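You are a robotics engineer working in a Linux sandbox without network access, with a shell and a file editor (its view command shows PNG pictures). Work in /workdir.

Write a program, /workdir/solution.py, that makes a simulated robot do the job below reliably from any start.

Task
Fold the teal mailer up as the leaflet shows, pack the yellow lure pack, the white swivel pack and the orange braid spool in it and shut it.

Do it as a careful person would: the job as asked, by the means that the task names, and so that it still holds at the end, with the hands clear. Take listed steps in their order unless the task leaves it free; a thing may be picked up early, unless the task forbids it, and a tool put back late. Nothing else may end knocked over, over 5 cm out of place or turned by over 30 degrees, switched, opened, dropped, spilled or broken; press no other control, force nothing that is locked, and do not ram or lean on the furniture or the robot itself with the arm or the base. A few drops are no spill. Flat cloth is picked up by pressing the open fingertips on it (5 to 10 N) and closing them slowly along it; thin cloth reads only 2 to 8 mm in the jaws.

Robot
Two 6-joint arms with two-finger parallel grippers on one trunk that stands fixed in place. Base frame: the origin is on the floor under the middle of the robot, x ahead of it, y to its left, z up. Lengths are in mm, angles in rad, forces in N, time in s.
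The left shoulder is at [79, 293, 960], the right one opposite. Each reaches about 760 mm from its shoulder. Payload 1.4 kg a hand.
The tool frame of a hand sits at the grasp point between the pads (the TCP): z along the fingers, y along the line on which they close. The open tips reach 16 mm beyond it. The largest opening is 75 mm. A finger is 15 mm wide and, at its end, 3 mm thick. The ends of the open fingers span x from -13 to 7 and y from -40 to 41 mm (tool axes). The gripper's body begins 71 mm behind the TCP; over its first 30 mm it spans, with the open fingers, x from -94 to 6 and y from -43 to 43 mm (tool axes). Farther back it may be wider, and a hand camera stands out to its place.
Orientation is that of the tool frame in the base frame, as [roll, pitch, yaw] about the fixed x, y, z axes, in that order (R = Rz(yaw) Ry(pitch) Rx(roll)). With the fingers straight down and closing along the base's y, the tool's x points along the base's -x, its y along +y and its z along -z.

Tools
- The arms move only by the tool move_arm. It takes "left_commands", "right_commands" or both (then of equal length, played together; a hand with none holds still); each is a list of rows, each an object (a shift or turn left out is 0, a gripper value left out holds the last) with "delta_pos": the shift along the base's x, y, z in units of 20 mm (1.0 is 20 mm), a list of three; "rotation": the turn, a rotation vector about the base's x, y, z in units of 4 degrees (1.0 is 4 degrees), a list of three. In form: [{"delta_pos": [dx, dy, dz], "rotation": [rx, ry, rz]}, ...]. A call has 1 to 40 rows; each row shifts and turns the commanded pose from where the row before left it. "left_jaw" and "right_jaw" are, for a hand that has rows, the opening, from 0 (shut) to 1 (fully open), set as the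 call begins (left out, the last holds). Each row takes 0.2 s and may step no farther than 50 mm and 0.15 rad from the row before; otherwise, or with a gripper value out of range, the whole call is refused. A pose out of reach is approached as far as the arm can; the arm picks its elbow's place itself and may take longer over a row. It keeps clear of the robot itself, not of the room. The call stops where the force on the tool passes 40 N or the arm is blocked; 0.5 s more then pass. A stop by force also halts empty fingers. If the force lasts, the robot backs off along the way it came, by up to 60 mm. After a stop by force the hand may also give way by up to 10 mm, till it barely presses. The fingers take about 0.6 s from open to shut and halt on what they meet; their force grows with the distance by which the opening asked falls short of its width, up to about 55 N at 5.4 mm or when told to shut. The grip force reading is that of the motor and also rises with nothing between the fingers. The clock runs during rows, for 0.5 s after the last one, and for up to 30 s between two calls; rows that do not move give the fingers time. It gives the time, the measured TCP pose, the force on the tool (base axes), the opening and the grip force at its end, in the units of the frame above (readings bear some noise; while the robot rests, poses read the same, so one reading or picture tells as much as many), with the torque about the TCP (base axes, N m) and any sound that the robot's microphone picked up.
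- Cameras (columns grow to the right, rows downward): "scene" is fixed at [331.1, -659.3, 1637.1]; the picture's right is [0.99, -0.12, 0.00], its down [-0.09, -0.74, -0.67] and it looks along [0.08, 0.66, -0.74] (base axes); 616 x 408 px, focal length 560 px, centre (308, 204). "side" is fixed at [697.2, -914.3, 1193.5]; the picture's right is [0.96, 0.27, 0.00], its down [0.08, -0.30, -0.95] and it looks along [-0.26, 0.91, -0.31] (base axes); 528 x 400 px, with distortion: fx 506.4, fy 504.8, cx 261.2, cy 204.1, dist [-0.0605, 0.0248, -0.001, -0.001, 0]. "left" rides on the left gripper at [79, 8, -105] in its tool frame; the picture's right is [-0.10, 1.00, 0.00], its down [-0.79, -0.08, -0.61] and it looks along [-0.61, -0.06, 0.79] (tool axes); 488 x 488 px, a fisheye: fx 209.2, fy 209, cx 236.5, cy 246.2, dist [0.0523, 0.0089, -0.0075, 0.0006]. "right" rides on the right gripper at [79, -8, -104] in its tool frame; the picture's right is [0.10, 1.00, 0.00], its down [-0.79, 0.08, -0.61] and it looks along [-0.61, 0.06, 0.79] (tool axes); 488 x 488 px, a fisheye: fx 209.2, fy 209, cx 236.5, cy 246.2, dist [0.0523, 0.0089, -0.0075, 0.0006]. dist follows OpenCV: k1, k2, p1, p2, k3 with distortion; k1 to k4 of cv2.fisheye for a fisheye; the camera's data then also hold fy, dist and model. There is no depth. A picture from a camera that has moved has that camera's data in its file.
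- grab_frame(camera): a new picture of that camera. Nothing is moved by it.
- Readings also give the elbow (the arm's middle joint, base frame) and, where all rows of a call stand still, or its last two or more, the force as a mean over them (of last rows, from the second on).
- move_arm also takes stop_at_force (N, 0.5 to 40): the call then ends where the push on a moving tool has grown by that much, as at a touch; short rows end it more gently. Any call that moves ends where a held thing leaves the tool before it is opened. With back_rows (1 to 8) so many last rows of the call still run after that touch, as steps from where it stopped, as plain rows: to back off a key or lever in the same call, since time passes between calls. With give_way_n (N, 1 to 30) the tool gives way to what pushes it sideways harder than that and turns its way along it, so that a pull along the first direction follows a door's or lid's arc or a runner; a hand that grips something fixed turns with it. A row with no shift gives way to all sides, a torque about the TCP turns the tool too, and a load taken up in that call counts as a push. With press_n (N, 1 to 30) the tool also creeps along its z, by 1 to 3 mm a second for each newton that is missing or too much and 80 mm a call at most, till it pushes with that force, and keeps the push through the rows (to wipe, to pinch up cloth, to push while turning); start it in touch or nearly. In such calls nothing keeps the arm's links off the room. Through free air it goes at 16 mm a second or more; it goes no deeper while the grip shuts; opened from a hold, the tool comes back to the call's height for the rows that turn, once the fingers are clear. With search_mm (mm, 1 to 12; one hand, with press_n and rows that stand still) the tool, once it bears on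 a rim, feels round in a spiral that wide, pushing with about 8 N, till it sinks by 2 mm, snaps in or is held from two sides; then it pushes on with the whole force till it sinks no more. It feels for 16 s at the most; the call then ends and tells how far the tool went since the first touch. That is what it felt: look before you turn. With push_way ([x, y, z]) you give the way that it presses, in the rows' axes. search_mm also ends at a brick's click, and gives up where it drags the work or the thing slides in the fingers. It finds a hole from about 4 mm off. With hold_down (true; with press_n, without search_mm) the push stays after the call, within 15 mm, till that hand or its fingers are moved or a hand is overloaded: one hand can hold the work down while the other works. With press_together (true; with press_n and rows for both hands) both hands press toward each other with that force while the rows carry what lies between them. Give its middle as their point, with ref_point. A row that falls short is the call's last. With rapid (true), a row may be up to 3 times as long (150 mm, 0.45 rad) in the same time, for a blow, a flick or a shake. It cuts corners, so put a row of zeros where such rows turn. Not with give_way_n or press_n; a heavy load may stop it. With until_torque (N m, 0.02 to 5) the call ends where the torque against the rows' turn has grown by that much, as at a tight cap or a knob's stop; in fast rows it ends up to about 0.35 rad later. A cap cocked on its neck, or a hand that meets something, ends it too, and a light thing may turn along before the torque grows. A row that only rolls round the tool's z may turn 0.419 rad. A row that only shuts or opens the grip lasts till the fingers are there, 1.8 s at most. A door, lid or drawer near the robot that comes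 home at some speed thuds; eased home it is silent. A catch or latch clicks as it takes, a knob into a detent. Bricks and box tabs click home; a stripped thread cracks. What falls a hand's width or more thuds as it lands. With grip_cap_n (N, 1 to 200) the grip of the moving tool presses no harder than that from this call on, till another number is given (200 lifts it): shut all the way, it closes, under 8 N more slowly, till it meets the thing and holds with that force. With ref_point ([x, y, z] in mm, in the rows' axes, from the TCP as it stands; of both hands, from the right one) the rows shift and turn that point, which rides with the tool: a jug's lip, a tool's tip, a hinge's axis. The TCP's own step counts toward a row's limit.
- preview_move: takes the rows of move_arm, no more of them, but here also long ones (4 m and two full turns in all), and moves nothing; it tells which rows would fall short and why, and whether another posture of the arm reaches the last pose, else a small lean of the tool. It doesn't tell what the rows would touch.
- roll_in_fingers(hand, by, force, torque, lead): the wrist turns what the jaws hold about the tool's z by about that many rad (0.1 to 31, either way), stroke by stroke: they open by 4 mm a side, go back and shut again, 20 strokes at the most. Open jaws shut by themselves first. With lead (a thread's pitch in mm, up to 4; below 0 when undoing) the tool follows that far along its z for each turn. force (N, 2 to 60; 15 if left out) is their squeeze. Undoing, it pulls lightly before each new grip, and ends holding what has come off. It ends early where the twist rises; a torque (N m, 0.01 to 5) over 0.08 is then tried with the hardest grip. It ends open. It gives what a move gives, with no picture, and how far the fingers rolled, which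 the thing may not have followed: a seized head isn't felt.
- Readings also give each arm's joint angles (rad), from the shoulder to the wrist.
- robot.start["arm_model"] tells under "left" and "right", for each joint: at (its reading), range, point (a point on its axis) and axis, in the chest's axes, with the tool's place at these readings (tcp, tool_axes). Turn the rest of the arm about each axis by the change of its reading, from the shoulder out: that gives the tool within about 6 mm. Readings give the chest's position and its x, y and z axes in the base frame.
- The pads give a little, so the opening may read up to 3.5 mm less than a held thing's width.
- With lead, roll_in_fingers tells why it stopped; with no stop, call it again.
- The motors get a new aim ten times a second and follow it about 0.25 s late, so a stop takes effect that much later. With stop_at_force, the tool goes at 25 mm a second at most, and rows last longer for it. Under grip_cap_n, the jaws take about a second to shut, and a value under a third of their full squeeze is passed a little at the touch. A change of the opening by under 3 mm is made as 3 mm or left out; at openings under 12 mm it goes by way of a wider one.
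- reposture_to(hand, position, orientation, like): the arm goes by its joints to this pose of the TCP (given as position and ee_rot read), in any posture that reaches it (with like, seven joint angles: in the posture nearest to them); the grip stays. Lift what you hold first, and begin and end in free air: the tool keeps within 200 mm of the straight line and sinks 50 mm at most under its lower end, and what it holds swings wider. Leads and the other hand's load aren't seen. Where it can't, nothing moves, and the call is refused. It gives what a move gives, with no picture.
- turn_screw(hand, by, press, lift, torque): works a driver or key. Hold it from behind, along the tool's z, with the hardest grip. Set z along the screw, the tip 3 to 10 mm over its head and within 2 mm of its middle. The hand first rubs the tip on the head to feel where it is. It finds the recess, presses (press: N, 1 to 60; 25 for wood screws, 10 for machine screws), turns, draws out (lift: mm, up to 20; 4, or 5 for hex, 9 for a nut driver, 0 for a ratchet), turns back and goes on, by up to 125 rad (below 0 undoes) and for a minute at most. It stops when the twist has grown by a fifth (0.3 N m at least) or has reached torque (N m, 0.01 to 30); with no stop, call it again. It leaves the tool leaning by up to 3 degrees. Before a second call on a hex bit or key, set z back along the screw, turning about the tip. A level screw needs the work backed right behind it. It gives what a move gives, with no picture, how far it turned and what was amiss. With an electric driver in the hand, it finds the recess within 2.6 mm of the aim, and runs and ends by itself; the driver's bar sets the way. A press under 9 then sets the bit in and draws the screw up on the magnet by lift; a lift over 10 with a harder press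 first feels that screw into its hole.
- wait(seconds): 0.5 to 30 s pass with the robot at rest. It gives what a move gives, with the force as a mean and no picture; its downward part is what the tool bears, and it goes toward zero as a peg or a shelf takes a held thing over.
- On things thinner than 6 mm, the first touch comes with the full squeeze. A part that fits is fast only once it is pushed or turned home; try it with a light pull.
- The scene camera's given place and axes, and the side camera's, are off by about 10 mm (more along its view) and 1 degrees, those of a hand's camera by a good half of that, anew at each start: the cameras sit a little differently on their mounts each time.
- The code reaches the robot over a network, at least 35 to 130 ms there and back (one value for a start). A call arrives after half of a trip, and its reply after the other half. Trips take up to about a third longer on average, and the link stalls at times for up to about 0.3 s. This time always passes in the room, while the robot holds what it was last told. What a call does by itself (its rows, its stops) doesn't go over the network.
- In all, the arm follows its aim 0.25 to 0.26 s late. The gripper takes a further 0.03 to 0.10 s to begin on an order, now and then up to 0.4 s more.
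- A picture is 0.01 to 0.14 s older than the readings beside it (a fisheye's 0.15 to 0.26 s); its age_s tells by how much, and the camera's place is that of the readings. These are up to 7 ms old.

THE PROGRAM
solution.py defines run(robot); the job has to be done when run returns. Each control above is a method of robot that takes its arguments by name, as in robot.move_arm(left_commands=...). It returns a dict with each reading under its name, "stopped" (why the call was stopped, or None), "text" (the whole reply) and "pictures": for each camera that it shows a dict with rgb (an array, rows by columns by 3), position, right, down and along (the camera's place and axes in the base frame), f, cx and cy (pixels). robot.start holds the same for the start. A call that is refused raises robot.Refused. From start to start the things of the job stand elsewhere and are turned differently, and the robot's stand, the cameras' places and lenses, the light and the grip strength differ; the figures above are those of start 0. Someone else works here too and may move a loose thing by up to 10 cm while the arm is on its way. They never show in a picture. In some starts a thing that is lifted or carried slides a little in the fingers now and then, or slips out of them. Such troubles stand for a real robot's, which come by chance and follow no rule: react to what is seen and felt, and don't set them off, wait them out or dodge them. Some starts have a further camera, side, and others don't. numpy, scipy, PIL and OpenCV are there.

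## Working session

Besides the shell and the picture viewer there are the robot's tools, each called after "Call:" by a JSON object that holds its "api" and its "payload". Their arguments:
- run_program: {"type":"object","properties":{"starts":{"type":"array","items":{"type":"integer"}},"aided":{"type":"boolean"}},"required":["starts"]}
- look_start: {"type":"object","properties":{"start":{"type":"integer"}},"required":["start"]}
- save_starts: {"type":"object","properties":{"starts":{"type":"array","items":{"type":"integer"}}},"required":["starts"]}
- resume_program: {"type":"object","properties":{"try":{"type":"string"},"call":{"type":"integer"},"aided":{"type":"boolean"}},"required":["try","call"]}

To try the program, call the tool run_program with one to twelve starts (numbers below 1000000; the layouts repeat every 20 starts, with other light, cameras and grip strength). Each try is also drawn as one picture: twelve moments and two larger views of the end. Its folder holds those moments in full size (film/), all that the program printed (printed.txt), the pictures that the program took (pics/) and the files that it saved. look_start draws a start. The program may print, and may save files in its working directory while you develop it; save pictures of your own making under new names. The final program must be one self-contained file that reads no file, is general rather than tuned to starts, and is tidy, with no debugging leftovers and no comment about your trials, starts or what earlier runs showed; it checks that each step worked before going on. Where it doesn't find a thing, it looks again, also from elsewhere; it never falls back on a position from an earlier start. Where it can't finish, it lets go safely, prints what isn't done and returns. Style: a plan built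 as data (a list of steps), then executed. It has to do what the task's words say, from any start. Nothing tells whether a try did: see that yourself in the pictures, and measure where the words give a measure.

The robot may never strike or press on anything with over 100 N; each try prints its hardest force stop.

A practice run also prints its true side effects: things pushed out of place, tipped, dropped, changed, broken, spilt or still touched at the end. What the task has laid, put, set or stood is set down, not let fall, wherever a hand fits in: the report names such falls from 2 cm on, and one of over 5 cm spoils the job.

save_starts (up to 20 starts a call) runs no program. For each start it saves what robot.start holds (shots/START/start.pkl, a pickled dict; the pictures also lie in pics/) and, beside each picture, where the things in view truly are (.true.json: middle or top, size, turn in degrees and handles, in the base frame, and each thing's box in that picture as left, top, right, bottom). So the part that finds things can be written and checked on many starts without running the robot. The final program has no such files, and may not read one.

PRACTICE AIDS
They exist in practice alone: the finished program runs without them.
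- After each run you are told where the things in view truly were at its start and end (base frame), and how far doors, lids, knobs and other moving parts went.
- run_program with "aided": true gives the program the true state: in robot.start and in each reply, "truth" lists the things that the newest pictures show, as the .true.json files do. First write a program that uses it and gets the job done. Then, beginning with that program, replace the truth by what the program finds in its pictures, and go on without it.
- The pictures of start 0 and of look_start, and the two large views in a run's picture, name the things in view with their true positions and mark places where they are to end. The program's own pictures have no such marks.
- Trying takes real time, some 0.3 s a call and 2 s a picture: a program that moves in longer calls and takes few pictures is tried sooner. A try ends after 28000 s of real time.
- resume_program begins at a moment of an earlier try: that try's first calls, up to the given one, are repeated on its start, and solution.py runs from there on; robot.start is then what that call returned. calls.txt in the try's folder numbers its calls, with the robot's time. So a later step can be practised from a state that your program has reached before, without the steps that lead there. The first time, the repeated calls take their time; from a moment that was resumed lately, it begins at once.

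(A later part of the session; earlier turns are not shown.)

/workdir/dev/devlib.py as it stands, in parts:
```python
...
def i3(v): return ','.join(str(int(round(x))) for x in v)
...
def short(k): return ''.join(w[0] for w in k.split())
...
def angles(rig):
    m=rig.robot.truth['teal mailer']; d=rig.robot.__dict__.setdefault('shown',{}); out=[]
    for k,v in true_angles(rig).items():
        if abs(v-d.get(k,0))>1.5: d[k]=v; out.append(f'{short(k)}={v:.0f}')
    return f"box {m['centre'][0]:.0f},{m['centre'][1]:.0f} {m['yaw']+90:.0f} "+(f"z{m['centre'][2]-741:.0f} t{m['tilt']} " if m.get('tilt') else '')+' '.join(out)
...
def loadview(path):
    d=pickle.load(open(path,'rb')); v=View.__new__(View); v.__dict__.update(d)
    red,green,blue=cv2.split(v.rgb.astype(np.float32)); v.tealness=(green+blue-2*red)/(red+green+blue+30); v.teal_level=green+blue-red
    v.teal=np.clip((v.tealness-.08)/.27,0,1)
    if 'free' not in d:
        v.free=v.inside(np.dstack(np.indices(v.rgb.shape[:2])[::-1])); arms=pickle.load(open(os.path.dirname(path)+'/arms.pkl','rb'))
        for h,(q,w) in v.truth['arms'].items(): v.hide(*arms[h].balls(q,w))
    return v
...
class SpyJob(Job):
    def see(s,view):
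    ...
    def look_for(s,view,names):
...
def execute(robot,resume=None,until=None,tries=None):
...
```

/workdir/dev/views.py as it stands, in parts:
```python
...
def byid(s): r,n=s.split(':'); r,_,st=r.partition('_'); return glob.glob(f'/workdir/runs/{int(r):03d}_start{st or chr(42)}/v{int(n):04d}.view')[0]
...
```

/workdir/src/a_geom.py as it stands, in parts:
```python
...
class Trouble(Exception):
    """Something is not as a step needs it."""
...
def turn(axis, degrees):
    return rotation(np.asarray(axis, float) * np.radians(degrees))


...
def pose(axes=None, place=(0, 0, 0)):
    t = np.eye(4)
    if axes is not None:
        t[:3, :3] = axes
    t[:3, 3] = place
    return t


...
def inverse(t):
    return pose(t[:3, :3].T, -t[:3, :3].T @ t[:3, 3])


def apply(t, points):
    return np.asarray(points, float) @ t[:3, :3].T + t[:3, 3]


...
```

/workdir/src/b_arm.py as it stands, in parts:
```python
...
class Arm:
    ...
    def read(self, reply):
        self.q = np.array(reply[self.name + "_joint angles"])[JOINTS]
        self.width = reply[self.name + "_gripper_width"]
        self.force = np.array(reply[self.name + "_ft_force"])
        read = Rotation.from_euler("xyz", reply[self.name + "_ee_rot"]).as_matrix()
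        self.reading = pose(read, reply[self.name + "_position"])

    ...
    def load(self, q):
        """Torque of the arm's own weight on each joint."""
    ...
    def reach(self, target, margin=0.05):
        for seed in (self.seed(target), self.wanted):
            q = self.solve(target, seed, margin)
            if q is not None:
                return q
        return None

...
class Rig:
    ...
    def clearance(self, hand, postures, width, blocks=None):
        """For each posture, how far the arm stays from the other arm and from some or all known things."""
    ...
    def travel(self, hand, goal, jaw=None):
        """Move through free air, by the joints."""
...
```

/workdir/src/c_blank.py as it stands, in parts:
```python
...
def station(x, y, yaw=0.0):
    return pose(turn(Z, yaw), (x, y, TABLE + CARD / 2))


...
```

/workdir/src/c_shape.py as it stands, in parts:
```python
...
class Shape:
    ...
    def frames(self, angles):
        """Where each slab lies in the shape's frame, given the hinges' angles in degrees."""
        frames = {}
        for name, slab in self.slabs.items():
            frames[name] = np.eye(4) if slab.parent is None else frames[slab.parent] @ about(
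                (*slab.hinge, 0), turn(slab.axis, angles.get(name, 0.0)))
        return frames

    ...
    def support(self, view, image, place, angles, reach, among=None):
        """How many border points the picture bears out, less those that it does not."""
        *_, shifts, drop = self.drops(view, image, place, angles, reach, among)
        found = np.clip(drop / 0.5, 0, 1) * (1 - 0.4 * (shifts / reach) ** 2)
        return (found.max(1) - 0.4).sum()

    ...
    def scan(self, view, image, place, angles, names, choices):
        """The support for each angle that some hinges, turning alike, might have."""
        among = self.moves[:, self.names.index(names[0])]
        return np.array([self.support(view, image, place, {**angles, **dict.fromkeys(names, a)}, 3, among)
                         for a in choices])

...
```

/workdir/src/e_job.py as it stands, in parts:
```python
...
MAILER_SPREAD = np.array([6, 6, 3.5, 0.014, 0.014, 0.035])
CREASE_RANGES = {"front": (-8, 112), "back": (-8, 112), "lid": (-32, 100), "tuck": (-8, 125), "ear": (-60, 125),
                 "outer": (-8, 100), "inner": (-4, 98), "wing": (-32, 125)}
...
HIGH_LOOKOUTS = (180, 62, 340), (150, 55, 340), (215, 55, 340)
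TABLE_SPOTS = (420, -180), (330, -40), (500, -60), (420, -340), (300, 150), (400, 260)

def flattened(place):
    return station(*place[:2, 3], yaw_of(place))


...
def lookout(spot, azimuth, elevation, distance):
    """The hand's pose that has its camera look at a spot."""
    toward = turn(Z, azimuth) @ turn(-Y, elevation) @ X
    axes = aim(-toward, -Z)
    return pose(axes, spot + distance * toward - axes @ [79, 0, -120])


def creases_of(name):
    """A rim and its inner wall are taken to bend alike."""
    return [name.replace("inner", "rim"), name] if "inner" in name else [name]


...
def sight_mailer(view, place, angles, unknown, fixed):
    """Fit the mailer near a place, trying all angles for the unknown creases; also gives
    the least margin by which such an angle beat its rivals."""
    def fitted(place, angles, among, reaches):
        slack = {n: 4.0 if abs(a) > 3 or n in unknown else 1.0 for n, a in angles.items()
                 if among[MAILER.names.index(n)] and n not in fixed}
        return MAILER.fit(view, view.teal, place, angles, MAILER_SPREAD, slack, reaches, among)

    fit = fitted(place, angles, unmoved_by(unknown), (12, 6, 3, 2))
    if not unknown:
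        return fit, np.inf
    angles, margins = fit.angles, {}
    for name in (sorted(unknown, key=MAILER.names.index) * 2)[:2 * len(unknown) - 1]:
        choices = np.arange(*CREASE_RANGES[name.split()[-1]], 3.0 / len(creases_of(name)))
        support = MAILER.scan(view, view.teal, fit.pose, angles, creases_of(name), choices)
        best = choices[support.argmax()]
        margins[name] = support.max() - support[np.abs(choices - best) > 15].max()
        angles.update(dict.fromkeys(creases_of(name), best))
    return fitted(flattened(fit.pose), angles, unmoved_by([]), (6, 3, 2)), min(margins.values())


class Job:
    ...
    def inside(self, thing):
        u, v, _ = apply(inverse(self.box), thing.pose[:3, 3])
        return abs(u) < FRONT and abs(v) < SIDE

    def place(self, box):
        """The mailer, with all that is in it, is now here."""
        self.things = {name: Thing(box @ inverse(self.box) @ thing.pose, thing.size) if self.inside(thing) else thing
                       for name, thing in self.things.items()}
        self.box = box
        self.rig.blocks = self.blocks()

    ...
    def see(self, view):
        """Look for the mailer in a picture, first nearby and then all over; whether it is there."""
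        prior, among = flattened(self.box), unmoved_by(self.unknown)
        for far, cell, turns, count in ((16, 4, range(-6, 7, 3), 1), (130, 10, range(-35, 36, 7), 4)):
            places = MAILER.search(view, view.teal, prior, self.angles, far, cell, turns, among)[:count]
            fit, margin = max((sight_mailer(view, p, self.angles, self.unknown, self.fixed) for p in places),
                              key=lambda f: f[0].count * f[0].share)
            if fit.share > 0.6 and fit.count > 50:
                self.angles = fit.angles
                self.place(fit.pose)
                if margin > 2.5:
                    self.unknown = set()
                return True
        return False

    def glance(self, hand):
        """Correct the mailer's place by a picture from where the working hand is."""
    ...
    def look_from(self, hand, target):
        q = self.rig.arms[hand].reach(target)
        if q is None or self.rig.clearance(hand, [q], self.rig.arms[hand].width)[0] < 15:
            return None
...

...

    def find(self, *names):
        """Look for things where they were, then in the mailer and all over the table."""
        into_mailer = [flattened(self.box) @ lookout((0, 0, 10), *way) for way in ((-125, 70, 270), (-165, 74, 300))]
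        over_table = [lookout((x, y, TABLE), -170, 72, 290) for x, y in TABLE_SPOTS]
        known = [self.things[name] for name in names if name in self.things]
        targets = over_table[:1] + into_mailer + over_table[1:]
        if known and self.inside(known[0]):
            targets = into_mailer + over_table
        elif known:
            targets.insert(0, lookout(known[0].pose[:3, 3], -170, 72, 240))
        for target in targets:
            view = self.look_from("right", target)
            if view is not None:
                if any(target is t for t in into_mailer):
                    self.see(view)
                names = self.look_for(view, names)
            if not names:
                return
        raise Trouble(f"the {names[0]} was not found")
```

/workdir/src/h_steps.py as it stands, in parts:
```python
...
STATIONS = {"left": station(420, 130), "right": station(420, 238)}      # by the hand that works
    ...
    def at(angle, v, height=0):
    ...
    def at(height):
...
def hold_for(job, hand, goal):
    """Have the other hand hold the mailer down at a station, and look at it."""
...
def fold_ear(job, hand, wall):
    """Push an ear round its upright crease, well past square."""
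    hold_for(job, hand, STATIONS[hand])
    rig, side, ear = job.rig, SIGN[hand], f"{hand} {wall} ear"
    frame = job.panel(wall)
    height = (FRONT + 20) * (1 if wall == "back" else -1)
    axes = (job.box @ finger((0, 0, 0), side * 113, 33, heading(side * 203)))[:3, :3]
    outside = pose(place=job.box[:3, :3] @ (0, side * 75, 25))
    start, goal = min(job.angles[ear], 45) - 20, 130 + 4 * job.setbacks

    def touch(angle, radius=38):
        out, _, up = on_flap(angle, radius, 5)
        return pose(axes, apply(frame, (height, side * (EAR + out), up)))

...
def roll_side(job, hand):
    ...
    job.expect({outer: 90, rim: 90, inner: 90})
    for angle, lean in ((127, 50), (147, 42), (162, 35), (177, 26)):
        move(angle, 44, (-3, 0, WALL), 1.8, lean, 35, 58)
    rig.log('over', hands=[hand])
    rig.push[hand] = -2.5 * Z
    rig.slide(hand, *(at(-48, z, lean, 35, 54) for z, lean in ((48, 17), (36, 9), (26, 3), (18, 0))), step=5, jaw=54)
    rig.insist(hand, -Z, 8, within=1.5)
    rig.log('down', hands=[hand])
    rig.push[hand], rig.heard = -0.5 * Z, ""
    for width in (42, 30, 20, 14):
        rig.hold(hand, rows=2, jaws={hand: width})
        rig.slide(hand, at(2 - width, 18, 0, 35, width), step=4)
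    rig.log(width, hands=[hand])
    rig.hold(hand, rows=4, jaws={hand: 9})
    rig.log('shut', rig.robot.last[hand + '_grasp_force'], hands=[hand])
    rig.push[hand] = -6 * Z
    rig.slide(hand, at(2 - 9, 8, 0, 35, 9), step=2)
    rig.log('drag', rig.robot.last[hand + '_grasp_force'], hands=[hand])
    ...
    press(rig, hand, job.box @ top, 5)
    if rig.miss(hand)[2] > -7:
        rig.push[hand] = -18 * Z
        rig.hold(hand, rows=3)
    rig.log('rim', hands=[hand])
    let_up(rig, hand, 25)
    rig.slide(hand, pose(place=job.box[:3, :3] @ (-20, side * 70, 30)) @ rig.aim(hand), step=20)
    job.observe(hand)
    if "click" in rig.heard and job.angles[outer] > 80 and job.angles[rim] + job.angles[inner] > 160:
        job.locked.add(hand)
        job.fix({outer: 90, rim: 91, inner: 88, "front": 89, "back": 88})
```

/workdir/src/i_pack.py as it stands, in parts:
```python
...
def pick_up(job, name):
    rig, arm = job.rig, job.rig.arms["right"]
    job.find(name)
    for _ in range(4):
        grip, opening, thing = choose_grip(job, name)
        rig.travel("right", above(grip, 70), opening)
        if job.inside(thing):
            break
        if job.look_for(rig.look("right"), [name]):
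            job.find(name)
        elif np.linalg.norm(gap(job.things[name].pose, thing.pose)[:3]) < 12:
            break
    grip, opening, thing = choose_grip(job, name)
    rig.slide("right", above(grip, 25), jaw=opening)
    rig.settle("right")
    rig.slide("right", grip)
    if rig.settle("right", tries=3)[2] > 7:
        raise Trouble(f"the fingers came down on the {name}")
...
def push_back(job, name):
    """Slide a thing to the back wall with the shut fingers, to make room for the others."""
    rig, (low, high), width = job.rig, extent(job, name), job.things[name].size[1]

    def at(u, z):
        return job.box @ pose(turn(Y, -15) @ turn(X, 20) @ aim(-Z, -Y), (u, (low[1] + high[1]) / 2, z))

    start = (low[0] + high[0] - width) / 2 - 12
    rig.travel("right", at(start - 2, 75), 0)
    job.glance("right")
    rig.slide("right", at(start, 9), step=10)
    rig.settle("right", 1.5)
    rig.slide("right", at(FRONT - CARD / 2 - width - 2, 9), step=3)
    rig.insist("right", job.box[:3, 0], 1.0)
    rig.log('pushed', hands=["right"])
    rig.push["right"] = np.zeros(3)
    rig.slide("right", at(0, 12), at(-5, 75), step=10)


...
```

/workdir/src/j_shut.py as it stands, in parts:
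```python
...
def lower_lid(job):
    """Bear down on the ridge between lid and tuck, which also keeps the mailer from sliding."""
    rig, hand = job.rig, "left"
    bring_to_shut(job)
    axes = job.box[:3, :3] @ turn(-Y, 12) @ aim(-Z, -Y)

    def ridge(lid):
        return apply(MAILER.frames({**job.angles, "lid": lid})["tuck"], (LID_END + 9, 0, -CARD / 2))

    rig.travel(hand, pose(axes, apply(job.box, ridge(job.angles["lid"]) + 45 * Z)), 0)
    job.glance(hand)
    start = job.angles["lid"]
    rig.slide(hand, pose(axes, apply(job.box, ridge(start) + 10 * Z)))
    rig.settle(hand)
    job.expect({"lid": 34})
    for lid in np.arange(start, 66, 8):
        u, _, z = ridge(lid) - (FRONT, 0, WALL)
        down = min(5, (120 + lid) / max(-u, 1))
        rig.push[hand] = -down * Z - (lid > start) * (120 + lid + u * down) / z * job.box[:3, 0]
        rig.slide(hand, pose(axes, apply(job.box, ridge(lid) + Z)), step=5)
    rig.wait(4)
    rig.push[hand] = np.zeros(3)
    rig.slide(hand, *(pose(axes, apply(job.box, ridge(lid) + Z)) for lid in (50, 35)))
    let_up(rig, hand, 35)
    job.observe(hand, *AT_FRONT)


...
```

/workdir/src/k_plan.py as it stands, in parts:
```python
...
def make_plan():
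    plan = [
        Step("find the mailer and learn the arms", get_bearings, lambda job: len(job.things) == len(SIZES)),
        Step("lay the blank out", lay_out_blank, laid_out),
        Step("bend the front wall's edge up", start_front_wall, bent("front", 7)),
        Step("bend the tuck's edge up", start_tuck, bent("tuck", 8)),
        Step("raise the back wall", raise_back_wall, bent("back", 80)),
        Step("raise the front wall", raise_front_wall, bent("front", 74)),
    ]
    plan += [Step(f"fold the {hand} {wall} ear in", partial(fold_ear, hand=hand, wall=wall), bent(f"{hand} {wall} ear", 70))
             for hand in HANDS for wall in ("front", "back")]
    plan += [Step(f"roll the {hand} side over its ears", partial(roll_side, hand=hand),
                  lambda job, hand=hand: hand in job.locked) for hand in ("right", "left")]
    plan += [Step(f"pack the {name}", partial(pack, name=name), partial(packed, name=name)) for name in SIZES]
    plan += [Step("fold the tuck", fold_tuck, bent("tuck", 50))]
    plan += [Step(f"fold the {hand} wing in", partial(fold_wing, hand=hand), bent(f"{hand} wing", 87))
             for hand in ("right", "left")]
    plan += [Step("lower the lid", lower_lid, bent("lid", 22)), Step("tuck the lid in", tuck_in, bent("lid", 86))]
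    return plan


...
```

View /workdir/tmp/a.png

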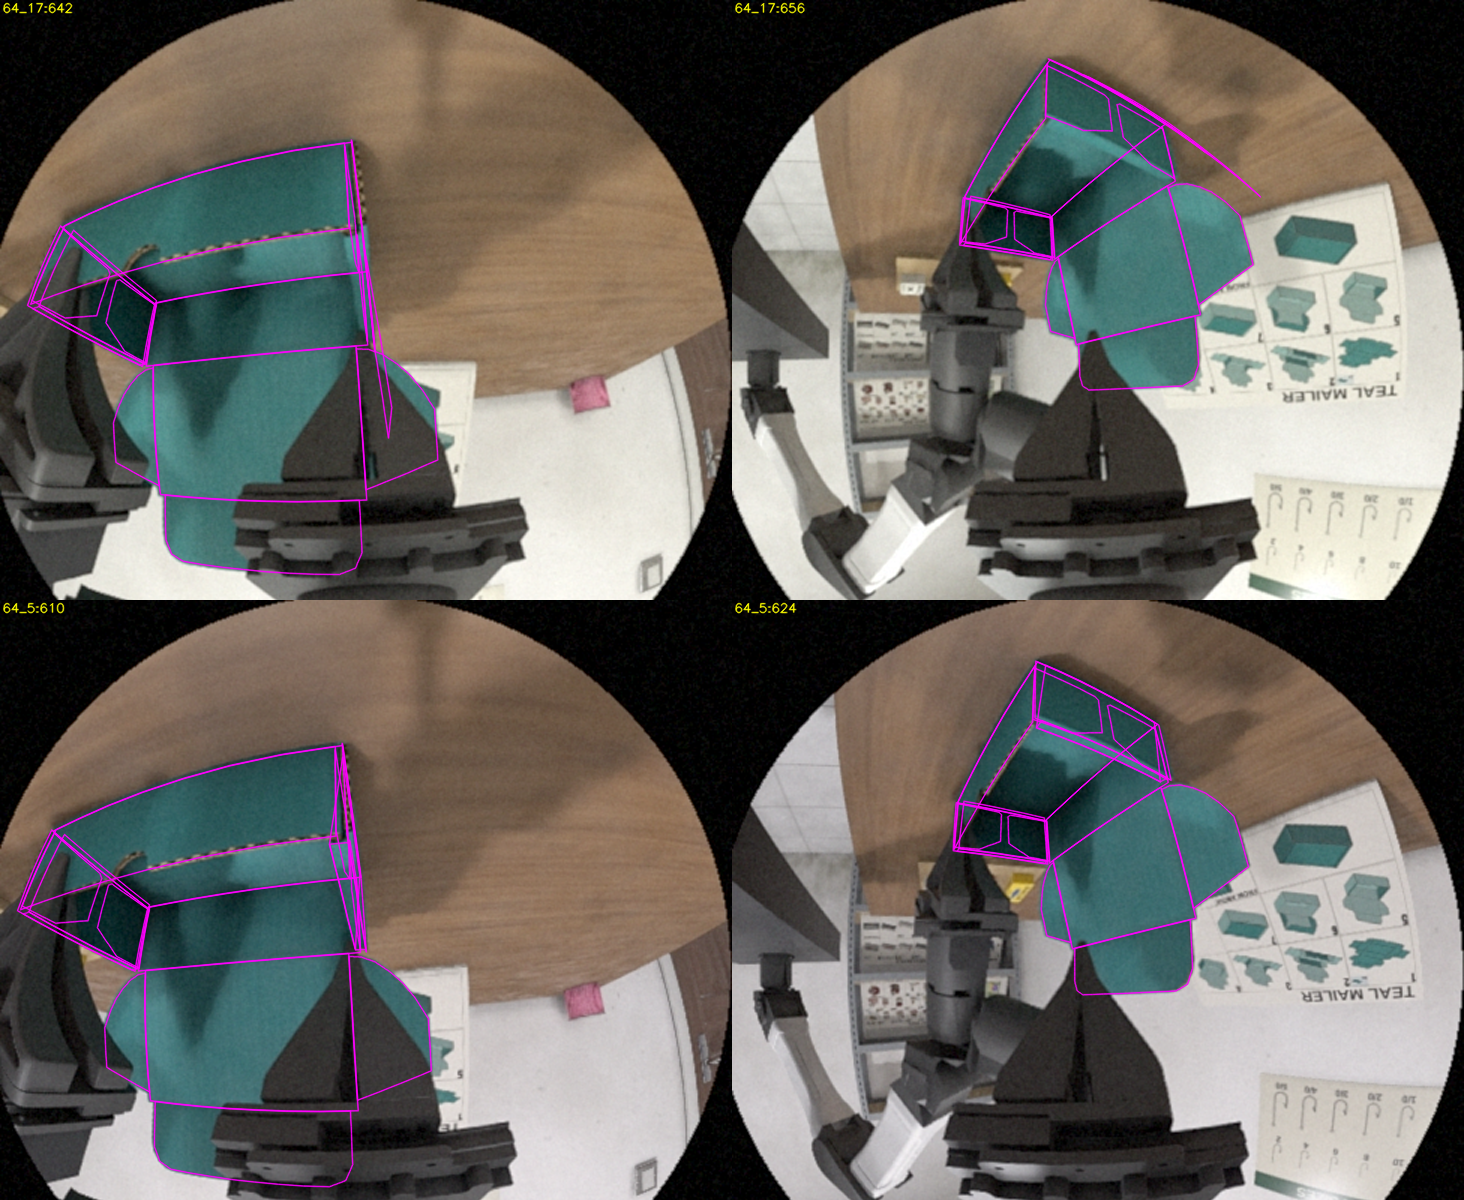

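```bash
cd /workdir; cat > tmp/r1.py <<'E'
import sys; sys.path.insert(0,'/workdir/dev')
from devlib import *
job,n,truth,i=pickle.load(open('/workdir/runs/064_start5/ck_894.pkl','rb'))
rig=job.rig; A=rig.arms['left']; print(A.limits.round(2))
np.set_printoptions(precision=2)
for st in [(415,70),(395,70),(395,100),(380,100)]:
  for lean,side in [(12,0),(20,0),(25,0),(12,12),(12,20),(20,15)]:
    box=station(*st,-90); axes=box[:3,:3]@turn(X,side)@turn(-Y,lean)@aim(-Z,-Y)
    ridge=apply(MAILER.frames({**job.angles,'lid':-6})['tuck'],(LID_END+9,0,-CARD/2))
    out=[]
    for h in (45,30,10,0):
        q=A.reach(pose(axes,apply(box,ridge+h*Z))); out.append('-' if q is None else f'{np.minimum(q-A.limits[:,0],A.limits[:,1]-q).min():.2f}')
    print(st,lean,side,axes[:,2],out)
E
python tmp/r1.py; grep -n "lid\|shut" runs/060_*/log.txt | head; tail -42 runs/060_*/log.txt | cut -c1-170
```

```text
[[-2.6  3. ]
 [-1.5  2.1]
 [ 0.   3. ]
 [-1.5  1.5]
 [ 0.   3.1]
 [-2.1  2.1]]
(415, 70) 12 0 [ 0.   -0.21 -0.98] ['-', '-', '0.11', '0.16']
(415, 70) 20 0 [ 0.   -0.34 -0.94] ['0.14', '0.20', '0.29', '0.33']
(415, 70) 25 0 [ 0.   -0.42 -0.91] ['0.25', '0.31', '0.39', '0.43']
(415, 70) 12 12 [ 0.2  -0.21 -0.96] ['0.30', '0.36', '0.44', '0.48']
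(415, 70) 12 20 [ 0.33 -0.21 -0.92] ['0.50', '0.56', '0.64', '0.67']
(415, 70) 20 15 [ 0.24 -0.34 -0.91] ['0.53', '0.59', '0.66', '0.70']
(395, 70) 12 0 [ 0.   -0.21 -0.98] ['-', '0.10', '0.19', '0.23']
(395, 70) 20 0 [ 0.   -0.34 -0.94] ['0.21', '0.28', '0.36', '0.39']
(395, 70) 25 0 [ 0.   -0.42 -0.91] ['0.31', '0.37', '0.45', '0.49']
(395, 70) 12 12 [ 0.2  -0.21 -0.96] ['0.34', '0.41', '0.48', '0.52']
(395, 70) 12 20 [ 0.33 -0.21 -0.92] ['0.53', '0.59', '0.66', '0.70']
(395, 70) 20 15 [ 0.24 -0.34 -0.91] ['0.56', '0.62', '0.70', '0.74']
(395, 100) 12 0 [ 0.   -0.21 -0.98] ['0.09', '0.15', '0.24', '0.27']
(395, 100) 20 0 [ 0.   -0.34 -0.94] ['0.24', '0.30', '0.37', '0.41']
(395, 100) 25 0 [ 0.   -0.42 -0.91] ['0.32', '0.38', '0.46', '0.49']
(395, 100) 12 12 [ 0.2  -0.21 -0.96] ['0.38', '0.44', '0.52', '0.55']
(395, 100) 12 20 [ 0.33 -0.21 -0.92] ['0.56', '0.62', '0.69', '0.73']
(395, 100) 20 15 [ 0.24 -0.34 -0.91] ['0.58', '0.64', '0.71', '0.75']
(380, 100) 12 0 [ 0.   -0.21 -0.98] ['0.13', '0.20', '0.28', '0.31']
(380, 100) 20 0 [ 0.   -0.34 -0.94] ['0.28', '0.34', '0.41', '0.45']
(380, 100) 25 0 [ 0.   -0.42 -0.91] ['0.36', '0.42', '0.49', '0.53']
(380, 100) 12 12 [ 0.2  -0.21 -0.96] ['0.40', '0.46', '0.54', '0.58']
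(380, 100) 12 20 [ 0.33 -0.21 -0.92] ['0.57', '0.63', '0.71', '0.75']
(380, 100) 20 15 [ 0.24 -0.34 -0.91] ['0.60', '0.66', '0.73', '0.77']grep: runs/060_*/log.txt: No such file or directory
tail: cannot open 'runs/060_*/log.txt' for reading: No such file or directory
```

```bash
cd /workdir; python - <<'E'
import re
p='src/e_job.py'; s=open(p).read()
s=s.replace('''    angles, margins = fit.angles, {}
''','''    expected, angles, margins = angles, fit.angles, {}
''')
s=s.replace('''        best = choices[support.argmax()]
        margins[name] = support.max() - support[np.abs(choices - best) > 15].max()
''','''        best = choices[(support + SURE * (np.abs(choices - expected[name]) < 12)).argmax()]
        near = np.abs(choices - best) <= 15
        margins[name] = support[near].max() - support[~near].max()
''')
s=s.replace("if margin > 2.5:","if margin > SURE:")
s=s.replace("CREASE_RANGES = {","SURE = 3.0      # support by which an angle has to beat its rivals\nCREASE_RANGES = {")
open(p,'w').write(s)
p='src/j_shut.py'; s=open(p).read()
s=s.replace("axes = job.box[:3, :3] @ turn(-Y, 12) @ aim(-Z, -Y)","axes = job.box[:3, :3] @ turn(-Y, 24) @ aim(-Z, -Y)")
open(p,'w').write(s)
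E
cat > tmp/v8.py <<'E'
import sys; sys.path.insert(0,'/workdir/dev')
from views import *
v=loadview(byid(sys.argv[1])); t=v.truth; box,ang=t['prior']
if len(sys.argv)>3: ang={**ang,**eval(sys.argv[3])}
fit,m=sight_mailer(v,flattened(box),ang,t['unknown'],t['fixed'])
name=sys.argv[2]; ch=np.arange(*CREASE_RANGES[name.split()[-1]],6)
print(ch); print(MAILER.scan(v,v.teal,fit.pose,{**fit.angles,**{k:ang[k] for k in t['unknown']}},creases_of(name),ch), m,{k:round(fit.angles[k]) for k in t['unknown']})
E
python tmp/v8.py 64_17:642 'left inner'; python tmp/v8.py 64_17:656 'left inner' "{'left rim':90,'left inner':90}";python tmp/v8.py 64_17:656 'left outer' "{'left rim':90,'left inner':90}"; python tmp/v8.py 64_5:610 'left inner'
```

```text
[-4  2  8 14 20 26 32 38 44 50 56 62 68 74 80 86 92]
[ 0.5 -2.3  0.5  2.1 -2.2 -6.5 -8.2 -6.1 -8.3 -2.2 -1.   0.   0.2  0.1  0.5  0.7  0.6] -0.5231213980250886 {'left inner': 94, 'left outer': 90}
[-4  2  8 14 20 26 32 38 44 50 56 62 68 74 80 86 92]
[-21.7 -20.3  -7.    0.4   0.8   0.9   0.3   0.    0.   -1.1   3.    1.2   0.4  -0.9  -0.4   0.1   0.2] 5.532200274864833 {'left inner': 94, 'left outer': 90}
[-8 -2  4 10 16 22 28 34 40 46 52 58 64 70 76 82 88 94]
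[-14.1 -14.4 -14.5 -15.4 -16.2 -24.9 -30.6 -21.9 -20.8 -16.7  -9.1  -6.8 -10.9   2.7   7.9  17.   31.   20.2] 5.532200274864833 {'left outer': 90, 'left inner': 94}
[-4  2  8 14 20 26 32 38 44 50 56 62 68 74 80 86 92]
[ -2.9  -4.8 -10.1  -8.4  -8.9  -8.9  -8.3  -7.8  -8.6  -2.5  -1.1  -0.3  -0.2  -0.6  -0.    0.3   0.4] 1.6626350298523902 {'left outer': 90, 'left inner': 93}
```

```bash
cd /workdir; cat > tmp/p1.py <<'E'
import sys; sys.path.insert(0,'/workdir/dev')
from devlib import *
run=glob.glob(f'/workdir/runs/{sys.argv[1]}*')[0]; a,b=map(int,sys.argv[2:4]); keys=sys.argv[4].split(',')
arms=pickle.load(open(run+'/arms.pkl','rb')); f=open(run+'/paths.pkl','rb')
while True:
    try: r=pickle.load(f)
    except EOFError: break
    if a<=r['n']<=b:
        Bi=inverse(r['B']); s=''
        for h,p in r['paths'].items():
            s+=f" {h[0]} at {i3(apply(Bi,arms[h].tip(r['q'][h])[:3,3]))} want {i3(apply(Bi,arms[h].tip(p[0])[:3,3]))} -> {i3(apply(Bi,arms[h].tip(p[-1])[:3,3]))} n{len(p)-1}"
        print(r['n'],r['where'].split()[-1:],s,' '.join(f"{short(k)}={v:.0f}" for k,v in r['A'].items() if short(k) in keys))
E
python tmp/p1.py 064_start17 429 461 b,lbe;  python tmp/p1.py 064_start5 405 423 b,lbe
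```

```text
429 ['fold_ear:258']  l at -36,98,189 want -35,95,189 -> 96,184,41 n9 b=87 lbe=-42
432 ['fold_ear:262']  l at 96,185,38 want 96,184,41 -> 85,106,18 n10 b=87 lbe=-42
433 ['fold_ear:266']  l at 94,112,17 want 86,104,18 -> 80,116,19 n3 b=99 lbe=-42
434 ['fold_ear:266']  l at 81,123,15 want 80,116,19 -> 68,127,20 n4 b=99 lbe=-24
435 ['fold_ear:266']  l at 62,130,12 want 68,127,20 -> 52,131,21 n4 b=99 lbe=-2
436 ['fold_ear:266']  l at 47,130,16 want 52,131,21 -> 36,129,22 n4 b=99 lbe=14
437 ['fold_ear:266']  l at 37,129,20 want 37,128,22 -> 23,118,23 n4 b=95 lbe=27
438 ['fold_ear:266']  l at 37,124,25 want 26,118,23 -> 17,104,24 n4 b=95 lbe=28
439 ['fold_ear:266']  l at 38,116,26 want 18,103,24 -> 16,86,24 n4 b=95 lbe=29
440 ['fold_ear:266']  l at 43,109,24 want 16,86,24 -> 22,70,23 n4 b=95 lbe=29
442 ['fold_ear:271']  l at 50,97,23 want 19,74,23 -> 45,206,47 n20 b=95 lbe=29
443 ['fold_ear:272']  l at 56,205,44 want 56,202,47 -> -27,97,189 n7 b=95 lbe=5
446 ['fold_ear:258']  l at -29,99,188 want -28,97,189 -> 62,214,45 n10 b=95 lbe=5
449 ['fold_ear:262']  l at 61,216,42 want 62,214,45 -> 59,129,22 n9 b=95 lbe=5
450 ['fold_ear:266']  l at 56,130,18 want 59,129,22 -> 46,131,21 n3 b=95 lbe=6
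451 ['fold_ear:266']  l at 40,131,16 want 46,131,21 -> 30,127,20 n4 b=95 lbe=25
452 ['fold_ear:266']  l at 25,125,17 want 30,127,20 -> 17,117,19 n4 b=93 lbe=46
453 ['fold_ear:266']  l at 11,115,16 want 17,117,19 -> 9,102,18 n4 b=93 lbe=67
454 ['fold_ear:266']  l at 5,101,16 want 9,102,18 -> 9,86,18 n4 b=92 lbe=86
455 ['fold_ear:266']  l at 6,85,17 want 9,86,18 -> 16,70,19 n4 b=92 lbe=105
457 ['fold_ear:271']  l at 16,72,19 want 13,71,19 -> 34,207,46 n20 b=86 lbe=128
458 ['fold_ear:272']  l at 34,208,45 want 34,207,46 -> -39,97,189 n7 b=86 lbe=75
461 ['move_mailer:220']  l at -40,97,189 want -39,97,189 -> -124,305,188 n8 b=86 lbe=75
405 ['fold_ear:258']  l at -13,97,189 want -12,96,189 -> 119,187,38 n9 b=85 lbe=-42
408 ['fold_ear:262']  l at 114,187,37 want 119,187,38 -> 109,109,15 n10 b=85 lbe=-42
409 ['fold_ear:266']  l at 115,117,16 want 109,109,15 -> 103,120,16 n3 b=96 lbe=-42
410 ['fold_ear:266']  l at 103,127,15 want 103,120,16 -> 90,131,18 n4 b=96 lbe=-25
411 ['fold_ear:266']  l at 84,132,12 want 90,131,18 -> 74,134,19 n4 b=96 lbe=-2
412 ['fold_ear:266']  l at 65,133,16 want 74,134,19 -> 58,131,21 n4 b=96 lbe=18
413 ['fold_ear:266']  l at 56,132,21 want 58,131,21 -> 45,121,23 n4 b=95 lbe=29
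414 ['fold_ear:266']  l at 39,121,21 want 45,121,23 -> 37,106,23 n4 b=93 lbe=58
415 ['fold_ear:266']  l at 32,105,23 want 37,106,23 -> 36,89,23 n4 b=92 lbe=82
416 ['fold_ear:266']  l at 33,89,23 want 36,89,23 -> 42,75,23 n3 b=92 lbe=104
417 ['fold_ear:267']  l at 40,76,23 want 42,75,23 -> 42,75,23 n1 b=84 lbe=126
419 ['fold_ear:271']  l at 41,73,22 want 42,75,23 -> 64,208,45 n20 b=83 lbe=130
420 ['fold_ear:272']  l at 63,209,45 want 64,208,45 -> -13,98,189 n7 b=83 lbe=77
423 ['move_mailer:220']  l at -14,100,191 want -13,98,189 -> -125,298,188 n8 b=83 lbe=77
```

```bash
cd /workdir; cat tmp/v7.py; python tmp/v7.py 64_5:690/y 64_5:693/y 64_5:738/w 64_5:741/w
```

```text
import sys,time; sys.path.insert(0,'/workdir/dev')
from views import *
def draw(v,th,im,s,col=(255,0,255)):
    if th is None: return
    sh=shape_of(th.size); idx,_=sh.borders(v,th.pose,{})
    for p in (v.project(apply(th.pose,sh.points[idx]))+.5)*s-.5: cv2.circle(im,tuple(np.round(p).astype(int)),1,col,-1)
if __name__=='__main__':
  ims=[]
  for a in sys.argv[1:]:
    a,k=a.split('/'); n=[n for n in SIZES if n[0]==k][0]; v=loadview(byid(a)); m=v.truth['all'][n]; c=np.round(v.project(m['centre'])).astype(int); s=3
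    th=sight_thing(v,n); im=cv2.resize(v.rgb,None,fx=s,fy=s,interpolation=cv2.INTER_CUBIC); mp=cv2.resize(np.uint8(np.dstack([colour_of(n,v)*255]*3)),None,fx=s,fy=s); draw(v,th,im,s); draw(v,th,mp,s)
    x,y=np.clip(c-50,0,388)*s; ims+= [label(im[y:y+100*s,x:x+100*s].copy(),a),mp[y:y+100*s,x:x+100*s]]
  sheet(ims,cols=4)Traceback (most recent call last):
  File "/workdir/tmp/v7.py", line 11, in <module>
    th=sight_thing(v,n); im=cv2.resize(v.rgb,None,fx=s,fy=s,interpolation=cv2.INTER_CUBIC); mp=cv2.resize(np.uint8(np.dstack([colour_of(n,v)*255]*3)),None,fx=s,fy=s); draw(v,th,im,s); draw(v,th,mp,s)
                                                                                               ~~~~~~~~~~^^^^^^^^^^^^^^^^^^^^^^^^^^^^^^^^^^^^^^^^^^^^^^^^^^^^^^^^^^^^
cv2.error: OpenCV(4.12.0) /io/opencv/modules/imgproc/src/resize.cpp:3845: error: (-215:Assertion failed) !dsize.empty() in function 'resize'
```

View /workdir/tmp/a.png

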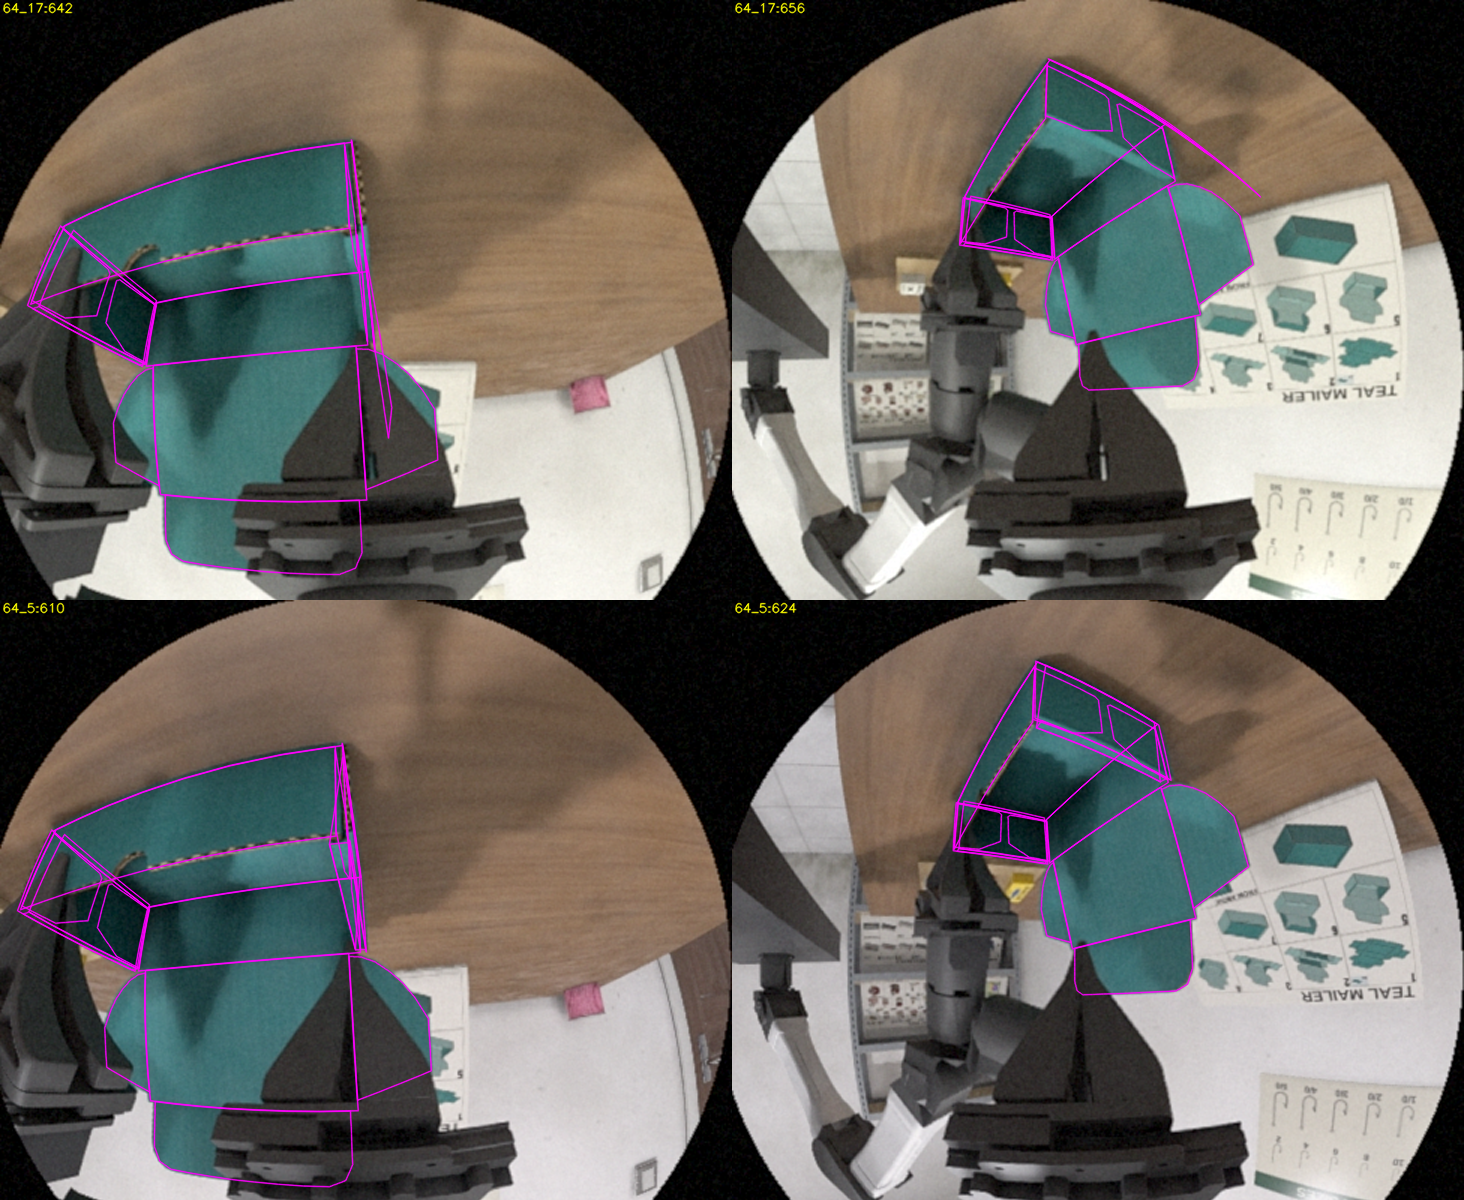

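```bash
cd /workdir; sed -i 's/colour_of(n,v)\*255/colour_of(n,v)[0]*255/' tmp/v7.py; python tmp/v7.py 64_5:690/y 64_5:693/y 64_5:738/w 64_5:741/w 64_5:674/y 64_5:785/o
```

```text
(no output)
```

View /workdir/tmp/a.png

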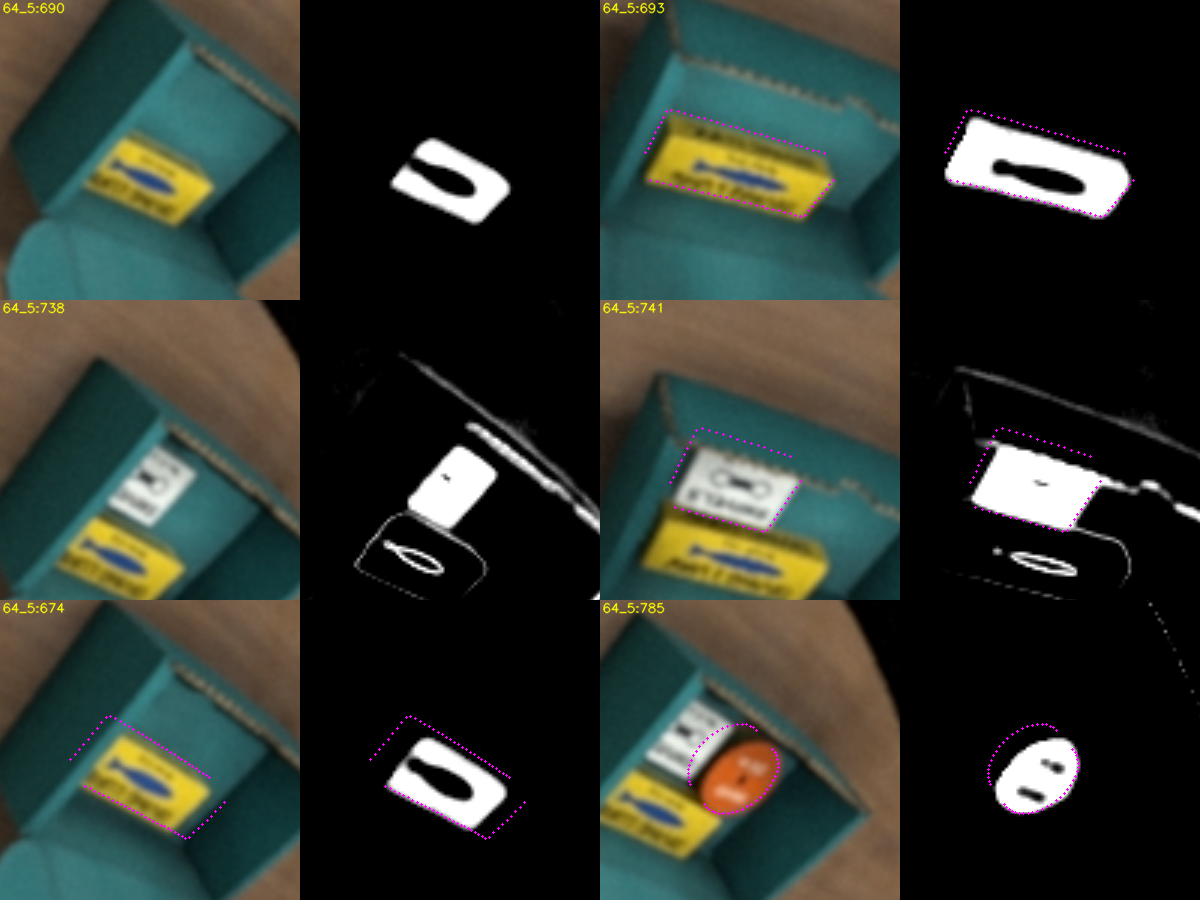

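```bash
cd /workdir; cat > tmp/r2.py <<'E'
import sys; sys.path.insert(0,'/workdir/dev')
from devlib import *
job,n,truth,i=pickle.load(open('/workdir/runs/064_start5/ck_741.pkl','rb'))
rig=job.rig; A=rig.arms['right']
np.set_printoptions(precision=2)
print(job.box[:3,3])
for way in [(-125, 70, 270), (-165, 74, 300),(-125,70,230),(-125,65,250),(-110,68,230),(-100,70,220),(-140,68,230),(-160,66,240),(-180,66,240)]:
    t=flattened(job.box)@lookout((0,0,10),*way); q=A.reach(t)
    print(way,t[:3,3],t[:3,2],None if q is None else (q,rig.clearance('right',[q],40)))
E
python tmp/r2.py
```

```text
[410.   104.05 741.14]
(-125, 70, 270) [422.93 123.   919.42] [ 0.19  0.28 -0.94] None
(-165, 74, 300) [435.35 111.18 946.25] [ 0.27  0.07 -0.96] None
(-125, 70, 230) [430.64 134.3  881.84] [ 0.19  0.28 -0.94] None
(-125, 65, 250) [419.39 117.81 902.66] [ 0.24  0.35 -0.91] (array([ 0.85,  0.95,  0.69,  1.14,  1.52, -0.18]), array([22.8]))
(-110, 68, 230) [420.59 134.29 883.03] [ 0.12  0.35 -0.93] None
(-100, 70, 220) [416.47 143.56 872.44] [ 0.06  0.34 -0.94] None
(-140, 68, 230) [434.29 124.95 883.03] [ 0.28  0.24 -0.93] None
(-160, 66, 240) [431.86 112.31 893.21] [ 0.38  0.14 -0.91] None
(-180, 66, 240) [433.36 104.34 893.21] [ 0.41  0.   -0.91] None
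```

```bash
cd /workdir; cat > tmp/r2.py <<'E'
import sys; sys.path.insert(0,'/workdir/dev')
from devlib import *
job,n,truth,i=pickle.load(open('/workdir/runs/064_start5/ck_741.pkl','rb'))
rig=job.rig; A=rig.arms['left']; rig.arms['right'].q=rig.arms['right'].reach(PARK['right'])
np.set_printoptions(precision=2)
for way in [(150,75,270),(150,72,250),(165,72,270),(180,70,300),(130,72,250),(150,68,270),(165,68,250),(200,68,270)]:
  out=[]
  for dx,dy,yaw in [(0,0,0),(30,-30,0),(-30,30,10),(30,0,-10),(-30,-30,0)]:
    job.place(station(405+dx,95+dy,yaw))
    t=flattened(job.box)@lookout((0,0,10),*way); q=A.reach(t)
    out.append('-' if q is None else f"{np.minimum(q-A.limits[:,0],A.limits[:,1]-q).min():.2f}/{rig.clearance('left',[q],40)[0]:.0f}")
  print(way,i3(lookout((0,0,10),*way)[:3,3]),out)
E
python tmp/r2.py
```

```text
(150, 75, 270) 32,-19,175 ['0.42/3', '0.28/3', '0.50/3', '0.34/3', '0.44/3']
(150, 72, 250) 30,-17,158 ['0.58/-2', '0.47/-2', '0.65/-2', '0.52/-2', '0.60/-2']
(165, 72, 270) 28,-7,177 ['0.51/13', '0.40/14', '0.56/13', '0.46/13', '0.52/13']
(180, 70, 300) 13,0,206 ['0.44/45', '0.34/46', '0.45/45', '0.43/45', '0.42/45']
(130, 72, 250) 22,-27,158 ['0.57/4', '0.46/4', '0.65/4', '0.48/4', '0.59/4']
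(150, 68, 270) 15,-9,179 ['0.65/25', '0.58/25', '0.69/25', '0.60/24', '0.66/25']
(165, 68, 250) 24,-6,160 ['0.69/12', '0.61/12', '0.73/12', '0.66/12', '0.69/12']
(200, 68, 270) 16,6,179 ['0.48/26', '0.38/26', '0.48/26', '0.50/26', '0.45/26']
```

```bash
cd /workdir; python - <<'E'
p='src/e_job.py'; s=open(p).read()
a=s.index('    def find(self, *names):')
s=s[:a]+'''    def find(self, *names):
        """Look for things where they were, then all over the table and in the mailer."""
        into_mailer = [("left", flattened(self.box) @ lookout((0, 0, 10), *way)) for way in INTO_MAILER]
        over_table = [("right", lookout((x, y, TABLE), -170, 72, 290)) for x, y in TABLE_SPOTS]
        known = [self.things[name] for name in names if name in self.things]
        targets = over_table[:2] + into_mailer + over_table[2:]
        if known and self.inside(known[0]):
            targets = into_mailer + over_table
        elif known:
            targets.insert(0, ("right", lookout(known[0].pose[:3, 3], -170, 72, 240)))
        for hand, target in targets:
            self.rig.travel(OTHER[hand], PARK[OTHER[hand]])
            view = self.look_from(hand, target)
            if view is not None and (hand == "right" or self.see(view)):
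                names = self.look_for(view, names)
            if not names:
                return
        raise Trouble(f"the {names[0]} was not found")
'''
s=s.replace("TABLE_SPOTS =","INTO_MAILER = (170, 72, 300), (150, 68, 280), (200, 68, 280)\nTABLE_SPOTS =")
open(p,'w').write(s)
p='src/i_pack.py'; s=open(p).read()
s=s.replace('''    job.find(name)
    for _ in range(4):''','''    job.find(name)
    rig.travel("left", PARK["left"])
    for _ in range(4):''')
s=s.replace('''        if job.inside(thing):
            break
''','''        if job.inside(thing):
            job.glance("right")
            break
''')
s=s.replace('''    rig.travel("right", at(start - 2, 75), 0)
''','''    rig.travel("left", PARK["left"])
    rig.travel("right", at(start - 2, 75), 0)
''')
open(p,'w').write(s)
p='src/h_steps.py'; s=open(p).read()
s=s.replace('''height = (FRONT + 20) * (1 if wall == "back" else -1)''','''height = FRONT + 16 if wall == "back" else -FRONT - 20''')
s=s.replace('''    rig.push[hand], rig.heard = -0.5 * Z, ""
''','''    rig.push[hand] = -0.5 * Z
''')
s=s.replace('''    hold_for(job, hand, STATIONS[hand])
    if job.angles["back"] < 86''','''    if not job.setbacks:
        rig.heard = ""
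    hold_for(job, hand, STATIONS[hand])
    if job.angles["back"] < 86''')
s=s.replace('''job.angles[rim] + job.angles[inner] > 160''','''job.angles[rim] + job.angles[inner] > 100''')
open(p,'w').write(s)
p='src/k_plan.py'; s=open(p).read()
s=s.replace('''ear", 70))''','''ear", 66))''')
open(p,'w').write(s)
E
cat > solution.py <<'E'
import sys; sys.path.insert(0,'/workdir/dev')
from devlib import *
def run(robot): execute(robot,resume=(64,894),tries=1)
E
```

```text
(no output)
```

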